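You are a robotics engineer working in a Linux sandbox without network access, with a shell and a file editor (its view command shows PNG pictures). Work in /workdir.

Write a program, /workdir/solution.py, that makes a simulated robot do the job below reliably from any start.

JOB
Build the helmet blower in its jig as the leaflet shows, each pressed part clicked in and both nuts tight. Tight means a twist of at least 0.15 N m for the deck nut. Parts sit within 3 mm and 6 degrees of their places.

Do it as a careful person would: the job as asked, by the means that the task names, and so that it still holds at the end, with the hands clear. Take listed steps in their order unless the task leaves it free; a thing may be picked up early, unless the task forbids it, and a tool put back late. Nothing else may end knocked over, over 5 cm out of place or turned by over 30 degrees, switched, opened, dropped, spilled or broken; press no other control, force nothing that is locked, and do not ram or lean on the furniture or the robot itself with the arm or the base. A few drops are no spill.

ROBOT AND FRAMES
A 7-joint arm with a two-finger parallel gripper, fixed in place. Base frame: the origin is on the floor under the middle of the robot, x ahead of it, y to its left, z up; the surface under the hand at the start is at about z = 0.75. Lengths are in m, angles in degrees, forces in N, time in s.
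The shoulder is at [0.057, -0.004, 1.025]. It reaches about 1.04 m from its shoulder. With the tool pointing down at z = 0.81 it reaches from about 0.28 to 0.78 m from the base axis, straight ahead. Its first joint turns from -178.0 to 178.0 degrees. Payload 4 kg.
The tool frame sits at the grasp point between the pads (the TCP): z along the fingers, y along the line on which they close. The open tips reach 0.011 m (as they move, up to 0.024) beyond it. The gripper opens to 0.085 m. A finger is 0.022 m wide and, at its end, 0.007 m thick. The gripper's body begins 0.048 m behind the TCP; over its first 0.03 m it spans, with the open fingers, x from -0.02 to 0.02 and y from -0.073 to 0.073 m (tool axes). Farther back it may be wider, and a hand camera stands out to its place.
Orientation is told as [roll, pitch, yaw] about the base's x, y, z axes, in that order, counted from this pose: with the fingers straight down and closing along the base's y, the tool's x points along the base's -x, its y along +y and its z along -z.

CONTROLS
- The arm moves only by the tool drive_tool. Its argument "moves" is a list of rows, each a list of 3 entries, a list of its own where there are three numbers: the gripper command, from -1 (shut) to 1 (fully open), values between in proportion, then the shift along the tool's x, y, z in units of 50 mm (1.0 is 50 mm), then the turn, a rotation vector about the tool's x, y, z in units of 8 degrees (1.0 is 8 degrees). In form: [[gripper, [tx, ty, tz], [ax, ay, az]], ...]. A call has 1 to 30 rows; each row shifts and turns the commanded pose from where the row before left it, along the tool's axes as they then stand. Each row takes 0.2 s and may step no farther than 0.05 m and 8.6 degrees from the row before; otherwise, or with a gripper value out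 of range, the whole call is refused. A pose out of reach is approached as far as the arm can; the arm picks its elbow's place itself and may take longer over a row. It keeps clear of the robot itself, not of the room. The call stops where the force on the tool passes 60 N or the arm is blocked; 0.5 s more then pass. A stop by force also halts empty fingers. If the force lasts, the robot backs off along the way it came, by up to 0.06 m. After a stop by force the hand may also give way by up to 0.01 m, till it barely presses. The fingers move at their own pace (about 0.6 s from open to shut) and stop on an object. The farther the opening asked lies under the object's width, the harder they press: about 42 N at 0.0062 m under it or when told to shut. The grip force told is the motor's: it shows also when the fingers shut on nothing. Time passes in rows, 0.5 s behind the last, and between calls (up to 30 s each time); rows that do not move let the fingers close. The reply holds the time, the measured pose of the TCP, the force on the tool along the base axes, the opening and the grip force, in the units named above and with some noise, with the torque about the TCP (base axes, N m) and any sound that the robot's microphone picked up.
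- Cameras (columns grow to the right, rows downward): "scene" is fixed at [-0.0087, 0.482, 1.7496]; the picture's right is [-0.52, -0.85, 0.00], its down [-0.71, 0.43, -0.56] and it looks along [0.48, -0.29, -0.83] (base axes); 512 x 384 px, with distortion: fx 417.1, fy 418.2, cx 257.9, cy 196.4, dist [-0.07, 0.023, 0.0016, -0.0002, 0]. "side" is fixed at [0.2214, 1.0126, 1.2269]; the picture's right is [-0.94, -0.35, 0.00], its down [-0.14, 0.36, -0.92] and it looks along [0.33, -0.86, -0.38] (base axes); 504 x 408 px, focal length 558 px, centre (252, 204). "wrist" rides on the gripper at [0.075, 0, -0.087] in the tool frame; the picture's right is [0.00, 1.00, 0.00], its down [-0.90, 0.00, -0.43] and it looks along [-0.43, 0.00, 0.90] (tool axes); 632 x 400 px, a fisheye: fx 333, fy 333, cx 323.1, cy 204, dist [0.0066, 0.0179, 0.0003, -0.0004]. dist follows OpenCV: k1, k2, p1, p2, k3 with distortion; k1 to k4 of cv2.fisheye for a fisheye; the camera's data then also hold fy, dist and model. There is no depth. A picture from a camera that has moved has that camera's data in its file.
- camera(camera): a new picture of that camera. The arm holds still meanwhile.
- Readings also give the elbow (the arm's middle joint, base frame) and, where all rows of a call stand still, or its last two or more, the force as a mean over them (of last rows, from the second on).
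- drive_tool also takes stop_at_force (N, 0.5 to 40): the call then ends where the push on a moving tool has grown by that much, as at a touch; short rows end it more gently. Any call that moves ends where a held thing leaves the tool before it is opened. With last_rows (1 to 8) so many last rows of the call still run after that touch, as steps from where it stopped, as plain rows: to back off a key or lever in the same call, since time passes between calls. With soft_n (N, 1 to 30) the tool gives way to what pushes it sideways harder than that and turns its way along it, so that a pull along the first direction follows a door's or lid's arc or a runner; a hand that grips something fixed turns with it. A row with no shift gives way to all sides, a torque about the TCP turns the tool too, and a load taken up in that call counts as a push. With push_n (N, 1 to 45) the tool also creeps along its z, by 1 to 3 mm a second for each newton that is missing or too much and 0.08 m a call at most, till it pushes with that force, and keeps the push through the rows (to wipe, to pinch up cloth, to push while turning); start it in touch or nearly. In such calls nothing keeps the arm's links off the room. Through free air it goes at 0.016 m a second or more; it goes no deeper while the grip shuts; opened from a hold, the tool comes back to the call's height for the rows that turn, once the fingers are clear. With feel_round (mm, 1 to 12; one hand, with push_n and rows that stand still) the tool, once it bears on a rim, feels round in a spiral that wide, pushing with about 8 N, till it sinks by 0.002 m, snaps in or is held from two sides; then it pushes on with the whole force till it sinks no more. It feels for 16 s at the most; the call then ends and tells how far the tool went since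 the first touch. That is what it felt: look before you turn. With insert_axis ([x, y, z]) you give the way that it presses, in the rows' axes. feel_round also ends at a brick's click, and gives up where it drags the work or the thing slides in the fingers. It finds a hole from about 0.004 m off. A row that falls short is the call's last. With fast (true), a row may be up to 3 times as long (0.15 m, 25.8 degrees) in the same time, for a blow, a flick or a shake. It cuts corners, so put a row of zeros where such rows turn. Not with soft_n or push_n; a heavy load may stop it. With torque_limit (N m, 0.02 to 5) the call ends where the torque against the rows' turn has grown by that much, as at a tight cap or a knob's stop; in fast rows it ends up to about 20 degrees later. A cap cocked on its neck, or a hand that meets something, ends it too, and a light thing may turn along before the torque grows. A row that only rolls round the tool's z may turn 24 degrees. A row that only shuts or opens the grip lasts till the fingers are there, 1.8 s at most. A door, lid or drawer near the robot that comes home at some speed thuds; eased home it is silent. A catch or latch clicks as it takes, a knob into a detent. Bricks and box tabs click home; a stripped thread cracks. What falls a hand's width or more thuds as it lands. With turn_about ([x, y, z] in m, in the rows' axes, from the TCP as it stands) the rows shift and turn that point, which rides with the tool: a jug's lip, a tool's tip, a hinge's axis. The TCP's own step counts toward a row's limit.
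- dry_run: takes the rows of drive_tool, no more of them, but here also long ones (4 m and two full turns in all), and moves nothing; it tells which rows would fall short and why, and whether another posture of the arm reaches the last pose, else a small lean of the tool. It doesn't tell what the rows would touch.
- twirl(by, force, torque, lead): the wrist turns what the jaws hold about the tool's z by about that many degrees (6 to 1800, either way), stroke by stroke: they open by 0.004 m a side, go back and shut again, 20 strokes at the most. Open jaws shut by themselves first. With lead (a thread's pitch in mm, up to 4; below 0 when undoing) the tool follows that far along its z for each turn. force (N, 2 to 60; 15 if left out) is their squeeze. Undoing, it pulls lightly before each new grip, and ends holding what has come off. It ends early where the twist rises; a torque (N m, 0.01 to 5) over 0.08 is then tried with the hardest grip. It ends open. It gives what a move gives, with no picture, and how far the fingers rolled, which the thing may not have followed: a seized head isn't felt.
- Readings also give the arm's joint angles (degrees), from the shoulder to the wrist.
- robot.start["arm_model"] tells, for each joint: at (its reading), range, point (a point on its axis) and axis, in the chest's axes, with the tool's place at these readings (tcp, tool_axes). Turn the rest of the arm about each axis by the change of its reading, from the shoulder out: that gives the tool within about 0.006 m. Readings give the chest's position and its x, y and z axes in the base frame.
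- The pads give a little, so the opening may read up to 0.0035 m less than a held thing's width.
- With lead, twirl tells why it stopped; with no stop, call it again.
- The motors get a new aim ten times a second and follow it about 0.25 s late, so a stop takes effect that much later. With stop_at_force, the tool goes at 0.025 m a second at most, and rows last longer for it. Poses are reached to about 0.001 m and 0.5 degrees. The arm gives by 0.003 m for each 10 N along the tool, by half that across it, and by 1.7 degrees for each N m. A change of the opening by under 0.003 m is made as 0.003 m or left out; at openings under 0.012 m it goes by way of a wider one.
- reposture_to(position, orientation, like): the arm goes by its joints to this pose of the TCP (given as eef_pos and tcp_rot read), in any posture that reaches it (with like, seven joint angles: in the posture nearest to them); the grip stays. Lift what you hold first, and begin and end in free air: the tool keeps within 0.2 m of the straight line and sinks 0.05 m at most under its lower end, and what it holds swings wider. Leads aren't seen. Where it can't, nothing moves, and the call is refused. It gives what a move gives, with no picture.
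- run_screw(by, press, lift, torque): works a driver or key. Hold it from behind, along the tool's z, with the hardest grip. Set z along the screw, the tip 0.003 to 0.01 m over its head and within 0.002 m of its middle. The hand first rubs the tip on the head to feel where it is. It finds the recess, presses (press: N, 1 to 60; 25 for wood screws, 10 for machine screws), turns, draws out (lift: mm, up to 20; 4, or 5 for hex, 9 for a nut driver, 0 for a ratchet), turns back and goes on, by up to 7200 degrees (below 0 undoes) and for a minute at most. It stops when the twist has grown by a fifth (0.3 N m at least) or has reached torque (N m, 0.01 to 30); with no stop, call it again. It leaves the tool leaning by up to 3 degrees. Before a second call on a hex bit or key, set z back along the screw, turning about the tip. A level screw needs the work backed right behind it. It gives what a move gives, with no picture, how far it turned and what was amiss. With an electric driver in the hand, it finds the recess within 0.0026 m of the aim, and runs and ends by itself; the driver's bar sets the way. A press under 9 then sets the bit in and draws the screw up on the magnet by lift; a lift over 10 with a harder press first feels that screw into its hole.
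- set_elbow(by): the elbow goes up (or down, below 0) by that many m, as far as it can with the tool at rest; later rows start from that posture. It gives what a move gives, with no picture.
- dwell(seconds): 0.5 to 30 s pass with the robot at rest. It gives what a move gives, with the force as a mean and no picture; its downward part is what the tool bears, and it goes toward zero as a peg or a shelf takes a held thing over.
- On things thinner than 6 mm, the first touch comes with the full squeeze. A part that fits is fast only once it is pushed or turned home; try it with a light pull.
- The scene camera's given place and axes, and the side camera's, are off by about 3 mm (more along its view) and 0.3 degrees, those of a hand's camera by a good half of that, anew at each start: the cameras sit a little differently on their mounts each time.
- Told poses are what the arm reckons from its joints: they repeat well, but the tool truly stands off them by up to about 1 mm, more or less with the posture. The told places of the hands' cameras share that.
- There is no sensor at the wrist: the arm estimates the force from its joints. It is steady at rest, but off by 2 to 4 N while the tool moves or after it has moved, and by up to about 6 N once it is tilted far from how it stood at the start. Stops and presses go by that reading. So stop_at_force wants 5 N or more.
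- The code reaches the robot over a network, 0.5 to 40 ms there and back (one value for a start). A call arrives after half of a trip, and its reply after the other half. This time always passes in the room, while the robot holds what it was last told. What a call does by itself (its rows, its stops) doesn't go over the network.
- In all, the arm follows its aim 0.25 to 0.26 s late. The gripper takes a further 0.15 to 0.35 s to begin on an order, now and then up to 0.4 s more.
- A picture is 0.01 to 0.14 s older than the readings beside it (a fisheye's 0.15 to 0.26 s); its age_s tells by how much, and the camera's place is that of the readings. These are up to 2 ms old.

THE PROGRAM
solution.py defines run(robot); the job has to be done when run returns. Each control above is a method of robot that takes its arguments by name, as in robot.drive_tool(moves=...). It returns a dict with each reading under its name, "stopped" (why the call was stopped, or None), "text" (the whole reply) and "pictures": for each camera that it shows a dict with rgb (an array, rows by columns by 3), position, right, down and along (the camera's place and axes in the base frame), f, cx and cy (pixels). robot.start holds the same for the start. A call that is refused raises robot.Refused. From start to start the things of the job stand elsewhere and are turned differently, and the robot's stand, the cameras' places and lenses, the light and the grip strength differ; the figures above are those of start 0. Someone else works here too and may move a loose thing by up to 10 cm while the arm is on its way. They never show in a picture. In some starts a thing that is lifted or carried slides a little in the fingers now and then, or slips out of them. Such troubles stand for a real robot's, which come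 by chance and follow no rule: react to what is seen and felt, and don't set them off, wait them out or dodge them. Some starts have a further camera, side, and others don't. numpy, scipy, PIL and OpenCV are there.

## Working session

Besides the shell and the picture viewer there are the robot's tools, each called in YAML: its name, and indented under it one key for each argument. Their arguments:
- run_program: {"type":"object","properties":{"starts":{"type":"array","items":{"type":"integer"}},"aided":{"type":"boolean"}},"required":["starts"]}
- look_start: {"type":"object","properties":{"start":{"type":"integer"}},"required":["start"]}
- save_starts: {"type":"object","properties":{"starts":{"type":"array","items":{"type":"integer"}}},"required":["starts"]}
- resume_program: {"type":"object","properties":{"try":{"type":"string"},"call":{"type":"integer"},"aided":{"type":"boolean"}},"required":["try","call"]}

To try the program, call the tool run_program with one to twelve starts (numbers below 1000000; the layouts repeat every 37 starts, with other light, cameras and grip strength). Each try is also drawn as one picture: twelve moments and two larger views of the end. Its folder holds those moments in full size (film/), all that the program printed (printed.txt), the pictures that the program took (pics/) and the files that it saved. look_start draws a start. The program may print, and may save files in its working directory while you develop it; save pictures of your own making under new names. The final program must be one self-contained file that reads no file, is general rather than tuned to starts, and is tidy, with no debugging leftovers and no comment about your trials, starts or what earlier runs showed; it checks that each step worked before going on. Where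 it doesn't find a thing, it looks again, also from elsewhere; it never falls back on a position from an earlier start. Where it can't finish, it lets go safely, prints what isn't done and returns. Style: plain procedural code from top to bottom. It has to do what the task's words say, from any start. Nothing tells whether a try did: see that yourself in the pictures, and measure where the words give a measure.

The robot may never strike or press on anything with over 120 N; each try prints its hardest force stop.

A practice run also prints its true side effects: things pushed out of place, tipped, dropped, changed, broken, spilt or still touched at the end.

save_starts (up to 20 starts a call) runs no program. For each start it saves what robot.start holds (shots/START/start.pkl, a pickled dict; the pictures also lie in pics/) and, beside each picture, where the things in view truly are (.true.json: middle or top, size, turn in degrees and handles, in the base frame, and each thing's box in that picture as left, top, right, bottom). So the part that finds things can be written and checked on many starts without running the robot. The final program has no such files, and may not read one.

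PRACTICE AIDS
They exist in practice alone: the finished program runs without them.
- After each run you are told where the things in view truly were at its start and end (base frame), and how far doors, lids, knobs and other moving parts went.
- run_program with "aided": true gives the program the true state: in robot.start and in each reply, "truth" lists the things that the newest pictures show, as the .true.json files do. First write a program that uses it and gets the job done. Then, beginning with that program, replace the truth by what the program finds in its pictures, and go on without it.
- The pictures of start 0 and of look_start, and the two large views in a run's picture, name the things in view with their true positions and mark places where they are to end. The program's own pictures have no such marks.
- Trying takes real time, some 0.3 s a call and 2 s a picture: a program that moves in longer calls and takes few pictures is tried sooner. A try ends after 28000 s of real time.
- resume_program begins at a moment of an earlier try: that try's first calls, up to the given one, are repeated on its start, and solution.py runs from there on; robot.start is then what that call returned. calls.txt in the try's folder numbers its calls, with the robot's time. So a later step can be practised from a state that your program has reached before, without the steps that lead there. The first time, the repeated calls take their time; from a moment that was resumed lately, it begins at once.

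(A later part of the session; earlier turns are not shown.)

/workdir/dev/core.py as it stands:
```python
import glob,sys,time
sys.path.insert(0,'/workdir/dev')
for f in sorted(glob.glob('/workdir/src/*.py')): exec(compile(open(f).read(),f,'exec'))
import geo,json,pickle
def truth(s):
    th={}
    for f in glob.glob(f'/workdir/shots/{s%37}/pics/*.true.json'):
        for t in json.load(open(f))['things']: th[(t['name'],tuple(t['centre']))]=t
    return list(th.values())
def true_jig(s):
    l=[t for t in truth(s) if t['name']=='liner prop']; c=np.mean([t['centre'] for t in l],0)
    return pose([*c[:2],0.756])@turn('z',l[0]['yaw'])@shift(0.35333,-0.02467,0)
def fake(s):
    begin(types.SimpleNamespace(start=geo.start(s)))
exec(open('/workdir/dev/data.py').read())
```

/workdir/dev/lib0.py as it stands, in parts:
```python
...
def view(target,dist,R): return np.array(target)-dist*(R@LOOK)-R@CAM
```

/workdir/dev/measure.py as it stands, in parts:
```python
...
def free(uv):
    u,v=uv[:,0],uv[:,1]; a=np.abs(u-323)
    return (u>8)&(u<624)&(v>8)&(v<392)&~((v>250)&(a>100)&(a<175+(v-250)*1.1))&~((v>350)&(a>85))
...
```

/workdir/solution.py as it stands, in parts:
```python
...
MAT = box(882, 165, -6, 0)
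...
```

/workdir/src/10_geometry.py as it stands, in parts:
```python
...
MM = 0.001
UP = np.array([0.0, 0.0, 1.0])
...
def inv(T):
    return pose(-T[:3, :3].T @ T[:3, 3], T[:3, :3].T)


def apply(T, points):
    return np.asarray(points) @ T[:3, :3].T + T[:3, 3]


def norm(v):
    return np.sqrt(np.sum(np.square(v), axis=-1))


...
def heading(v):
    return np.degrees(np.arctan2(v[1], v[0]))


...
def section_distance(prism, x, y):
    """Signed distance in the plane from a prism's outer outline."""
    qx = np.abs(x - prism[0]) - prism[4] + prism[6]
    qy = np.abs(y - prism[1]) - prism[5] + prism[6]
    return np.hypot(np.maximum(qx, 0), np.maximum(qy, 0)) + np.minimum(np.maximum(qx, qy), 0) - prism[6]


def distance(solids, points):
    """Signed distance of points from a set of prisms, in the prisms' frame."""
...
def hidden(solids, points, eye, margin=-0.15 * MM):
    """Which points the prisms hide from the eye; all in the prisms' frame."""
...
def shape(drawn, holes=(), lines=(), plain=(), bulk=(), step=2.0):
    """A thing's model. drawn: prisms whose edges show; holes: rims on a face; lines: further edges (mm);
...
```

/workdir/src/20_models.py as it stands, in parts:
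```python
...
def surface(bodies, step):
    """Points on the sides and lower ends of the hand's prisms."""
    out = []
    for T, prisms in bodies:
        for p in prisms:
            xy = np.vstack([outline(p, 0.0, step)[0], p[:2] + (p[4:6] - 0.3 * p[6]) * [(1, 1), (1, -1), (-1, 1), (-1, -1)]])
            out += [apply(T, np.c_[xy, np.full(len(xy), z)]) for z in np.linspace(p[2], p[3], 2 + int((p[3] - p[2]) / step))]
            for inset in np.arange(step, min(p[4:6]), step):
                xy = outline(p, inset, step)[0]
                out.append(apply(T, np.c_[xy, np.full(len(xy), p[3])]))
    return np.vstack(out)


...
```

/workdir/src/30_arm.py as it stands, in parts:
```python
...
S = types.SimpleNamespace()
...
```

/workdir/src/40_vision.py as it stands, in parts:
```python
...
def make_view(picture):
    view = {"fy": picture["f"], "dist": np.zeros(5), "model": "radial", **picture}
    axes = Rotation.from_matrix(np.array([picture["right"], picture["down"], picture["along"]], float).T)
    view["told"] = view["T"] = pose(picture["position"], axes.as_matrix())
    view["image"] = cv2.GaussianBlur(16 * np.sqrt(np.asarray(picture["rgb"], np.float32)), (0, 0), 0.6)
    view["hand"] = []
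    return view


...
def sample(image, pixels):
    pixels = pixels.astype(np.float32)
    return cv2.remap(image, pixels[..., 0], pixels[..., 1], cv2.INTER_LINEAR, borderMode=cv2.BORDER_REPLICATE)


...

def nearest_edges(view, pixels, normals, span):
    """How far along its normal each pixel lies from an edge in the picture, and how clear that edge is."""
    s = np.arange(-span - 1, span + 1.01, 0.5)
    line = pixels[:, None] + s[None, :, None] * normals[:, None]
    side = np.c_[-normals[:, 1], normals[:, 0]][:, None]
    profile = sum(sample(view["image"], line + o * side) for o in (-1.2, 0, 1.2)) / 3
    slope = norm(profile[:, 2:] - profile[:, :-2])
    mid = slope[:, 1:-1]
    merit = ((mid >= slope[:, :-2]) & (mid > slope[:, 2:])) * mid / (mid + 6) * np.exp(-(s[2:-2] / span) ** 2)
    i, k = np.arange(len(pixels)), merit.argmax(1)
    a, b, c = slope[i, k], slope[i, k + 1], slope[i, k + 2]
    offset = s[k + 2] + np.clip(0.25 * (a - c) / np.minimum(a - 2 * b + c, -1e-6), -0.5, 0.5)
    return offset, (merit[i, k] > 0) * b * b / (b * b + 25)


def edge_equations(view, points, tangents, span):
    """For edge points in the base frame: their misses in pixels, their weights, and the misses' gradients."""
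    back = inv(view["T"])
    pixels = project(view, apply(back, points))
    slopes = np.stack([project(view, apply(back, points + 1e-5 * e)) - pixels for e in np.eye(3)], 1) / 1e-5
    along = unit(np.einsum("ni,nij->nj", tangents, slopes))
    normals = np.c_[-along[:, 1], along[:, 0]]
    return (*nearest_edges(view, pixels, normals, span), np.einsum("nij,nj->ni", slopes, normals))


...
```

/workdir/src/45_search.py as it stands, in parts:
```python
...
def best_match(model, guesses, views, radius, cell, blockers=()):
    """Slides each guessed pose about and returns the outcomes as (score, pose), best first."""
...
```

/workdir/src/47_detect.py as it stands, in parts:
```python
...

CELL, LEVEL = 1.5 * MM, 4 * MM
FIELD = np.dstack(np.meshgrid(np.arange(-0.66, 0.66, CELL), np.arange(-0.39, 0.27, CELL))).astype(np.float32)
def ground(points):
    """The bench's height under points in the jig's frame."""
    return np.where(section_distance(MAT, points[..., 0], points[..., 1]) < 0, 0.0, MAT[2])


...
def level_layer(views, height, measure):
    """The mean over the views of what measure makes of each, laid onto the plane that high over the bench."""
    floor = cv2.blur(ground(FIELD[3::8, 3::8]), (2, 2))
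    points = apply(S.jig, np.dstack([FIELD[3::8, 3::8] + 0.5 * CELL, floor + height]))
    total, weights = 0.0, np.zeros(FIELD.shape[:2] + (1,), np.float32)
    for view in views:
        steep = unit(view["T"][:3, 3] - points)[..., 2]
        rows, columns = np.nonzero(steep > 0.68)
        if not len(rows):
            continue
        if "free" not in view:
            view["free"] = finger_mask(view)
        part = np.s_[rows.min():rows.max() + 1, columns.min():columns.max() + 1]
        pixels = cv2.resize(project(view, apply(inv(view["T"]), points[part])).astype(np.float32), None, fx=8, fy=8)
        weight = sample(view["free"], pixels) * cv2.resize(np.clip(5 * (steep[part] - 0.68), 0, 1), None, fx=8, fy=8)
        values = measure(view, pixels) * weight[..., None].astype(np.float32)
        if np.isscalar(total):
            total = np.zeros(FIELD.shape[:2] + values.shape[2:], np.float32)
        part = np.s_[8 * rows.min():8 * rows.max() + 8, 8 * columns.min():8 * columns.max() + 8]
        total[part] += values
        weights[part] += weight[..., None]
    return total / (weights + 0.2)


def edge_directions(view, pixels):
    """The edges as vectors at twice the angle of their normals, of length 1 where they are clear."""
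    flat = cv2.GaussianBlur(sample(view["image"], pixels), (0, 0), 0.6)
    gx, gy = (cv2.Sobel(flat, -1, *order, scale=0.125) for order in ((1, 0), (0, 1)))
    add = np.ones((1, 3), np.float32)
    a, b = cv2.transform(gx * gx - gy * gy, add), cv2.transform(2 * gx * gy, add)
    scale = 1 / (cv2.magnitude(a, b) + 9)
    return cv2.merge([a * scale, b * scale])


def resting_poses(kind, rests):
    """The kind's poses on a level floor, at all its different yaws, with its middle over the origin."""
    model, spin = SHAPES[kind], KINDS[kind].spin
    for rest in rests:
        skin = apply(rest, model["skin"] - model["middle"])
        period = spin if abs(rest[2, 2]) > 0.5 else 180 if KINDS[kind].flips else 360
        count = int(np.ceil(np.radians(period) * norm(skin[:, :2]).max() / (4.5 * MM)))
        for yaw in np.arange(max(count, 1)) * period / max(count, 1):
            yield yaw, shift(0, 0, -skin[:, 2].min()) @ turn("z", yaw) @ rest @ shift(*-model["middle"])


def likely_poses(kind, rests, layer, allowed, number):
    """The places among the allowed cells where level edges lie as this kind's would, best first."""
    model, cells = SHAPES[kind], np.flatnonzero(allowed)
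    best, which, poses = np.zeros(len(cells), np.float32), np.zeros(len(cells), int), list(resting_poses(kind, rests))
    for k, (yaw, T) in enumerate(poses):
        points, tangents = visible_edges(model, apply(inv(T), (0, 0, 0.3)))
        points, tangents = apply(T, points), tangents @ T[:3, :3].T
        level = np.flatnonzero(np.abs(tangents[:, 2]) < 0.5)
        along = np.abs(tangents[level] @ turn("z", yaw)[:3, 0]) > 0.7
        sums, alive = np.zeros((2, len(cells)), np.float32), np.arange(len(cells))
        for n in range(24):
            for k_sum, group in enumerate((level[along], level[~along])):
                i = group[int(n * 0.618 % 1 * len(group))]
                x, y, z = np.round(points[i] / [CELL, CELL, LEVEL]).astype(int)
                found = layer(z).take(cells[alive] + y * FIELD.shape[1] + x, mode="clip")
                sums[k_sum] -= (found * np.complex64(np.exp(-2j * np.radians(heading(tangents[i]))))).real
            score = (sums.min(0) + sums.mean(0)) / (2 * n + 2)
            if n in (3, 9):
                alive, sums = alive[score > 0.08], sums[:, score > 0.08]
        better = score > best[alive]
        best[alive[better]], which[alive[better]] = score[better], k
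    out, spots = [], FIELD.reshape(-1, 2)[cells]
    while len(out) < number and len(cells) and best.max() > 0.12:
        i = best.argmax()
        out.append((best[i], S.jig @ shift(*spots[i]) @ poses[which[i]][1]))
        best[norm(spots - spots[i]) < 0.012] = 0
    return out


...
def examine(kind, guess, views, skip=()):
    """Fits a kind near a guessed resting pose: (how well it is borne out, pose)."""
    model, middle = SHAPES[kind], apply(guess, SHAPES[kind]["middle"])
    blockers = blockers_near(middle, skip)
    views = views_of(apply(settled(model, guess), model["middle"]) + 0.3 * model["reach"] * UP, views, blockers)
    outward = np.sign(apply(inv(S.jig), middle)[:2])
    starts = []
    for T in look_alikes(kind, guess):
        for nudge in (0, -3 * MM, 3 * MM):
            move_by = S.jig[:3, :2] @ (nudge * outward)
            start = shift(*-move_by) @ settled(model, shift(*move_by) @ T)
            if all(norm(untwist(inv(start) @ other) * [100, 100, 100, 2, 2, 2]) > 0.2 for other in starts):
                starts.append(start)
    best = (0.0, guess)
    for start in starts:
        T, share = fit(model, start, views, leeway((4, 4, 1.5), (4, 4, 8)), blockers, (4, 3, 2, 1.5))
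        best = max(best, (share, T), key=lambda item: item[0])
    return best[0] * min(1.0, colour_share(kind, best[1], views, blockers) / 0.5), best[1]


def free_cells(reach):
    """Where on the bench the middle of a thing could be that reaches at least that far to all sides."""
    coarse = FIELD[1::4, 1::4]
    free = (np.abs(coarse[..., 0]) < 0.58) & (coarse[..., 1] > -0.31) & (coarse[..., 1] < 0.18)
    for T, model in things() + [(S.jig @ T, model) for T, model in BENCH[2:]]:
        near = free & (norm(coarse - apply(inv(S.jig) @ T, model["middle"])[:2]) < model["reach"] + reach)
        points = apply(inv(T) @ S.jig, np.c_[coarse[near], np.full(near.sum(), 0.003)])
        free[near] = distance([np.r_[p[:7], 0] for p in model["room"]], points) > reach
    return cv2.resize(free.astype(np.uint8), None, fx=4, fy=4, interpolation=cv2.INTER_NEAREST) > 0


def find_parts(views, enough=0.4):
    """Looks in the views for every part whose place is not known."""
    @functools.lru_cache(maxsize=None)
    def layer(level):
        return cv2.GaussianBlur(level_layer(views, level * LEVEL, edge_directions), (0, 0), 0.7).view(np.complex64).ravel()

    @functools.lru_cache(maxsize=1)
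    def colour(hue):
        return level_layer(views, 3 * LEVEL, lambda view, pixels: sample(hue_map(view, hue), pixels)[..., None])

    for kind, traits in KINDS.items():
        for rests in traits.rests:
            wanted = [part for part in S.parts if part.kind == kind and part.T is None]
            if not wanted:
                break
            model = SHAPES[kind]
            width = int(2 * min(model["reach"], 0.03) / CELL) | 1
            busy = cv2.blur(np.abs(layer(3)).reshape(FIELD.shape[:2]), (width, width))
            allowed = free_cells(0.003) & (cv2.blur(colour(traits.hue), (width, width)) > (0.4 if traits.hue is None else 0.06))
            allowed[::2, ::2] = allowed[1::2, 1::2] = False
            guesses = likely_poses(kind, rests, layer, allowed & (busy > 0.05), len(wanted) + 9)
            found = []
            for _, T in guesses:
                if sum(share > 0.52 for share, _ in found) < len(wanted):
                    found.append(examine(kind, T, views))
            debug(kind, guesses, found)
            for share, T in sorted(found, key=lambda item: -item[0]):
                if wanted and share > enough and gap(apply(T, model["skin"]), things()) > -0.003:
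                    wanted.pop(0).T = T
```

View /workdir/tmp/a.png

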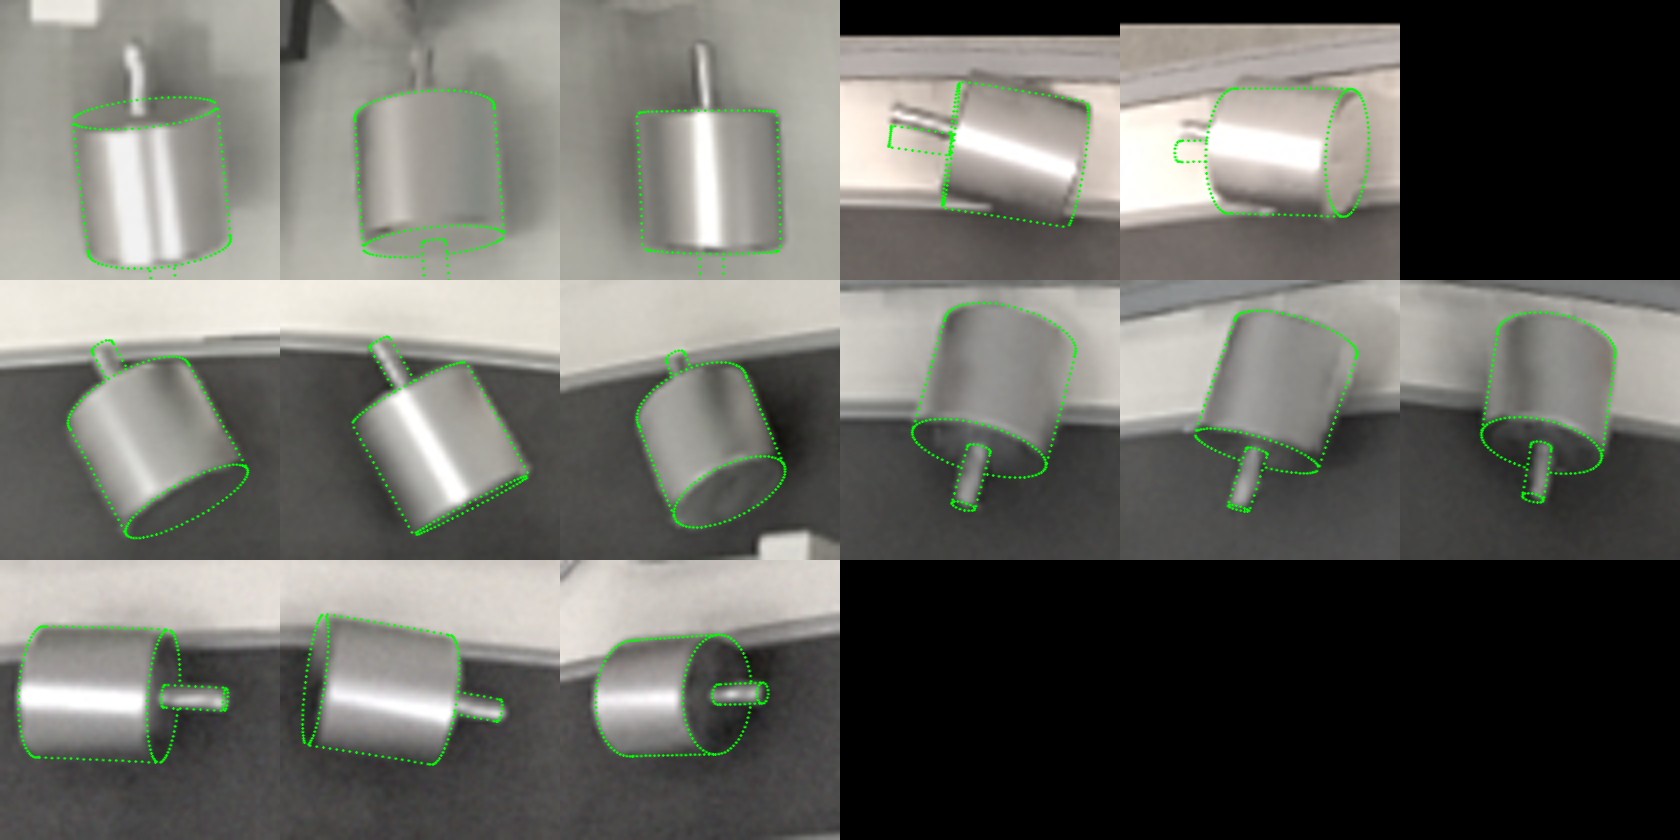

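```bash
cd /workdir && python3 - <<'E'
s=open('src/40_vision.py').read()
old=s[s.index("def nearest_edges"):s.index("def edge_equations")]
new='''def nearest_edges(view, pixels, normals, span):
    """How far along its normal each pixel lies from an edge in the picture, and how clear that edge is."""
    s = np.arange(-span - 3, span + 3.01, 0.5)
    line = pixels[:, None] + s[None, :, None] * normals[:, None]
    side = np.c_[-normals[:, 1], normals[:, 0]][:, None]
    profile = sum(sample(view["image"], line + o * side) for o in (-1.5, 0, 1.5)) / 3
    slope = norm(profile[:, 2:] - profile[:, :-2])
    mid = slope[:, 5:-5]
    sharp = np.maximum(mid - np.minimum(slope[:, :-10], slope[:, 10:]) - view["grain"], 0)
    merit = ((mid >= slope[:, 4:-6]) & (mid > slope[:, 6:-4])) * sharp / (sharp + 3) * np.exp(-(s[6:-6] / span) ** 2)
    i, k = np.arange(len(pixels)), merit.argmax(1)
    a, b, c = slope[i, k + 4], slope[i, k + 5], slope[i, k + 6]
    offset = s[k + 6] + np.clip(0.25 * (a - c) / np.minimum(a - 2 * b + c, -1e-6), -0.5, 0.5)
    return offset, (merit[i, k] > 0) * sharp[i, k] / (sharp[i, k] + 1.5)


'''
s=s.replace(old,new)
s=s.replace('''    view["hand"] = []
''','''    view["grain"] = float(np.percentile(norm(np.diff(view["image"][::4], axis=1)), 40))
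    view["hand"] = []
''')
open('src/40_vision.py','w').write(s)
s=open('src/47_detect.py').read()
s=s.replace("(cv2.magnitude(a, b) + 9)",'(cv2.magnitude(a, b) + 2 + 2 * view["grain"] ** 2)').replace("(4.5 * MM)","max(3 * MM, model[\"reach\"] / 22)")
s=s.replace('''        points = apply(inv(T) @ S.jig, np.c_[coarse[near], np.full(near.sum(), 0.003)])
        free[near] = distance([np.r_[p[:7], 0] for p in model["room"]], points) > reach
''','''        points = apply(S.jig, np.c_[coarse[near], np.full(near.sum(), 0.003)])
        filled = [np.r_[prism[:7], 0] for prism in model["room"]]
        free[near] = ~hidden(filled, apply(inv(T), points), apply(inv(T), S.jig[:3, 3] + 100 * UP), reach)
''').replace('''free & (norm(coarse - apply(inv(S.jig) @ T, model["middle"])[:2]) < model["reach"] + reach)''','''free & (norm(coarse - apply(inv(S.jig) @ T, model["middle"])[:2]) < model["reach"] + reach)''')
s=s.replace('''    for start in starts:
        T, share''','''    for start in starts:
        start = best_match(model, [start], views, 3 * MM, 0.75 * MM, blockers)[0][1]
        T, share''')
open('src/47_detect.py','w').write(s)
E
cat >> dev/t4.py <<'E'
if not verbose: print([round(v['grain'],2) for v in V[:3]])
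E
export OMP_NUM_THREADS=1; (python3 dev/t4.py 0 1 4 10 11 15 > tmp/o1.txt &  python3 dev/t4.py 19 22 26 29 30 32 > tmp/o2.txt; wait); paste tmp/o1.txt tmp/o2.txt
```

```text
0 | 27.4s	19 | 17.5s
1 | 17.0s	22 | 16.1s
4 | 17.7s	26 | 23.9s | fan0 MISSING
10 | 15.4s	29 | 22.0s
11 | 17.0s	30 | 16.3s
15 | 18.6s	32 | 17.1s
deck good min [0.28 0.17] bad max [0.26 0.16]	deck good min [0.64 0.53] bad max [0 0]
duct good min [0.74 0.45] bad max [0.42 0.12]	duct good min [0.72 0.54] bad max [0 0]
prop good min [0.38 0.49] bad max [0.38 0.16]	prop good min [0.39 0.43] bad max [0.26 0.29]
filter good min [0.4  0.23] bad max [0.44 0.33]	filter good min [0.56 0.43] bad max [0.49 0.34]
heater good min [0.67 0.53] bad max [0 0]	heater good min [0.64 0.54] bad max [0 0]
guard good min [0.35 0.47] bad max [0.21 0.23]	guard good min [0.39 0.46] bad max [0.2 0.2]
fan good min [0.26 0.58] bad max [0 0]	fan good min [0.28 0.57] bad max [0.25 0.18]
timer good min [0.44 0.62] bad max [0 0]	timer good min [0.27 0.59] bad max [0 0]
cutout good min [0.69 0.59] bad max [0 0]	cutout good min [0.68 0.63] bad max [0 0]
wheel good min [0.75 0.6 ] bad max [0 0]	wheel good min [0.78 0.54] bad max [0 0]
motor good min [0.33 0.44] bad max [0.37 0.28]	motor good min [0.32 0.46] bad max [0.35 0.32]
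nut good min [0.56 0.55] bad max [0 0]	nut good min [0.6  0.52] bad max [0.39 0.4 ]
[0.83, 0.86, 0.9]	[0.89, 0.94, 0.97]
```

```bash
cd /workdir && python3 - <<'E'
s=open('src/47_detect.py').read()
s=s.replace("CELL, LEVEL = 1.5 * MM, 4 * MM","CELL = 1.5 * MM\nLEVELS = np.r_[-6:33:3, 33:94:6] * MM")
s=s.replace('''    floor = cv2.blur(ground(FIELD[3::8, 3::8]), (2, 2))
    points = apply(S.jig, np.dstack([FIELD[3::8, 3::8] + 0.5 * CELL, floor + height]))
''','''    coarse = FIELD[3::8, 3::8] + 0.5 * CELL
    points = apply(S.jig, np.dstack([coarse, np.full(coarse.shape[:2], height)]))
''').replace("plane that high over the bench","plane that high over the mat")
s=s.replace("def likely_poses(kind, rests, layer, allowed","def likely_poses(kind, rests, edges, allowed")
s=s.replace('''    for k, (yaw, T) in enumerate(poses):
''','''    spots = FIELD.reshape(-1, 2)[cells]
    sunk = np.digitize(section_distance(MAT, *spots.T), [1 * MM, 10 * MM])
    for k, (yaw, T) in enumerate(poses):
''')
old=s[s.index("                x, y, z = np.round"):s.index("            score = (sums")]
s=s.replace(old,'''                x, y = np.round(points[i, :2] / CELL).astype(int)
                layers = np.abs(LEVELS[:, None] - points[i, 2] + [0, 3 * MM, 6 * MM]).argmin(0) * allowed.size
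                found = edges.take(cells[alive] + layers[sunk[alive]] + y * FIELD.shape[1] + x, mode="clip").view(np.int8)
                double = 2 * np.radians(heading(tangents[i]))
                sums[k_sum] -= found[::2] * np.float32(np.cos(double) / 127) + found[1::2] * np.float32(np.sin(double) / 127)
''').replace("    out, spots = [], FIELD.reshape(-1, 2)[cells]\n","    out = []\n")
old=s[s.index("    @functools.lru_cache(maxsize=None)\n    def layer"):s.index("    @functools.lru_cache(maxsize=1)")]
s=s.replace(old,'''    edges = np.array([(127 * cv2.GaussianBlur(level_layer(views, z, edge_directions), (0, 0), 0.7)).astype(np.int8)
                      for z in LEVELS])
    strength = norm(edges[5] / 127).astype(np.float32)

''').replace("level_layer(views, 3 * LEVEL,","level_layer(views, 0.012,").replace("np.abs(layer(3)).reshape(FIELD.shape[:2])","strength").replace("likely_poses(kind, rests, layer,","likely_poses(kind, rests, edges.view(np.int16),")
open('src/47_detect.py','w').write(s)
E
export OMP_NUM_THREADS=1; (python3 dev/t4.py 0 1 4 10 11 15 > tmp/o1.txt &  python3 dev/t4.py 19 22 26 29 30 32 > tmp/o2.txt; wait); paste tmp/o1.txt tmp/o2.txt; python3 -m cProfile -s tottime dev/t4.py 22 | head -36 | cut -c1-150
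```

```text
0 | 26.9s	19 | 17.8s
1 | 17.2s	22 | 16.8s
4 | 18.7s	26 | 22.7s
10 | 16.7s	29 | 21.6s
11 | 17.6s	30 | 16.3s
15 | 19.2s	32 | 18.3s
deck good min [0.26 0.14] bad max [0.33 0.2 ]	deck good min [0.62 0.53] bad max [0 0]
duct good min [0.72 0.45] bad max [0.42 0.1 ]	duct good min [0.7  0.54] bad max [0 0]
prop good min [0.33 0.49] bad max [0.37 0.15]	prop good min [0.36 0.43] bad max [0.27 0.3 ]
filter good min [0.45 0.21] bad max [0.43 0.3 ]	filter good min [0.53 0.43] bad max [0.55 0.34]
heater good min [0.67 0.53] bad max [0 0]	heater good min [0.65 0.54] bad max [0 0]
guard good min [0.34 0.47] bad max [0.2  0.23]	guard good min [0.34 0.46] bad max [0.2  0.22]
fan good min [0.27 0.58] bad max [0 0]	fan good min [0.27 0.5 ] bad max [0.22 0.17]
timer good min [0.45 0.62] bad max [0 0]	timer good min [0.27 0.59] bad max [0 0]
cutout good min [0.67 0.59] bad max [0 0]	cutout good min [0.69 0.63] bad max [0 0]
wheel good min [0.78 0.6 ] bad max [0 0]	wheel good min [0.79 0.54] bad max [0 0]
motor good min [0.3  0.44] bad max [0.37 0.35]	motor good min [0.33 0.46] bad max [0.35 0.29]
nut good min [0.57 0.55] bad max [0 0]	nut good min [0.59 0.52] bad max [0.38 0.4 ]
[0.83, 0.86, 0.9]	[0.89, 0.94, 0.97]
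  deck 0.64/0.73[e1.8 t0/0] 8.4s
  duct 0.72/0.71[e1.3 t0/0] 9.4s
  prop 0.62/0.65[e1.4 t0/0] 0.60/0.62[e0.8 t0/0] 0.39/0.64[e1.1 t0/0] 0.39/0.58(-389,57) 10.5s
  filter 0.59/0.55[e1.3 t1/0] 0.56/0.54[e1.0 t1/0] 12.8s
  heater 0.65/0.76[e1.6 t1/0] 13.3s
  guard 0.52/0.58[e0.6 t1/0] 13.9s
  fan 0.30/0.70[e2.1 t0/0] 14.3s
  timer 0.64/0.69[e1.1 t90/90] 15.5s
  cutout 0.73/0.74[e1.4 t91/90] 16.0s
  wheel 0.85/0.60[e0.9 t0/0] 16.3s
  motor 0.42/0.61[e1.0 t89/90] 17.9s
  nut 0.79/0.79[e0.5 t2/0] 0.71/0.61[e0.3 t2/0] 18.4s
22 | 18.5s
         2340612 function calls (2325901 primitive calls) in 19.705 seconds

   Ordered by: internal time

   ncalls  tottime  percall  cumtime  percall filename:lineno(function)
       12    4.532    0.378    8.161    0.680 47_detect.py:96(likely_poses)
    73591    2.021    0.000    2.021    0.000 {method 'reduce' of 'numpy.ufunc' objects}
     1901    1.633    0.001    1.633    0.001 {remap}
       89    1.497    0.017    1.905    0.021 45_search.py:5(edge_maps)
     8163    0.784    0.000    2.195    0.000 10_geometry.py:126(hidden)
       32    0.783    0.024    4.466    0.140 47_detect.py:51(level_layer)
    27036    0.754    0.000    0.754    0.000 {method 'take' of 'numpy.ndarray' objects}
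      288    0.560    0.002    2.144    0.007 47_detect.py:75(edge_directions)
      450    0.465    0.001    0.465    0.001 {GaussianBlur}
    17346    0.399    0.000    0.543    0.000 _index_tricks_impl.py:344(__getitem__)
    13795    0.321    0.000    0.773    0.000 _methods.py:117(_mean)
      600    0.310    0.001    0.310    0.001 {Sobel}
    39053    0.310    0.000    0.310    0.000 {method 'astype' of 'numpy.ndarray' objects}
    21402    0.205    0.000    0.212    0.000 10_geometry.py:51(apply)
     7245    0.203    0.000    0.203    0.000 10_geometry.py:107(section_distance)
     1008    0.192    0.000    1.155    0.001 10_geometry.py:180(visible_edges)
       18    0.180    0.010    0.180    0.010 {imread}
      780    0.178    0.000    0.178    0.000 {resize}
```

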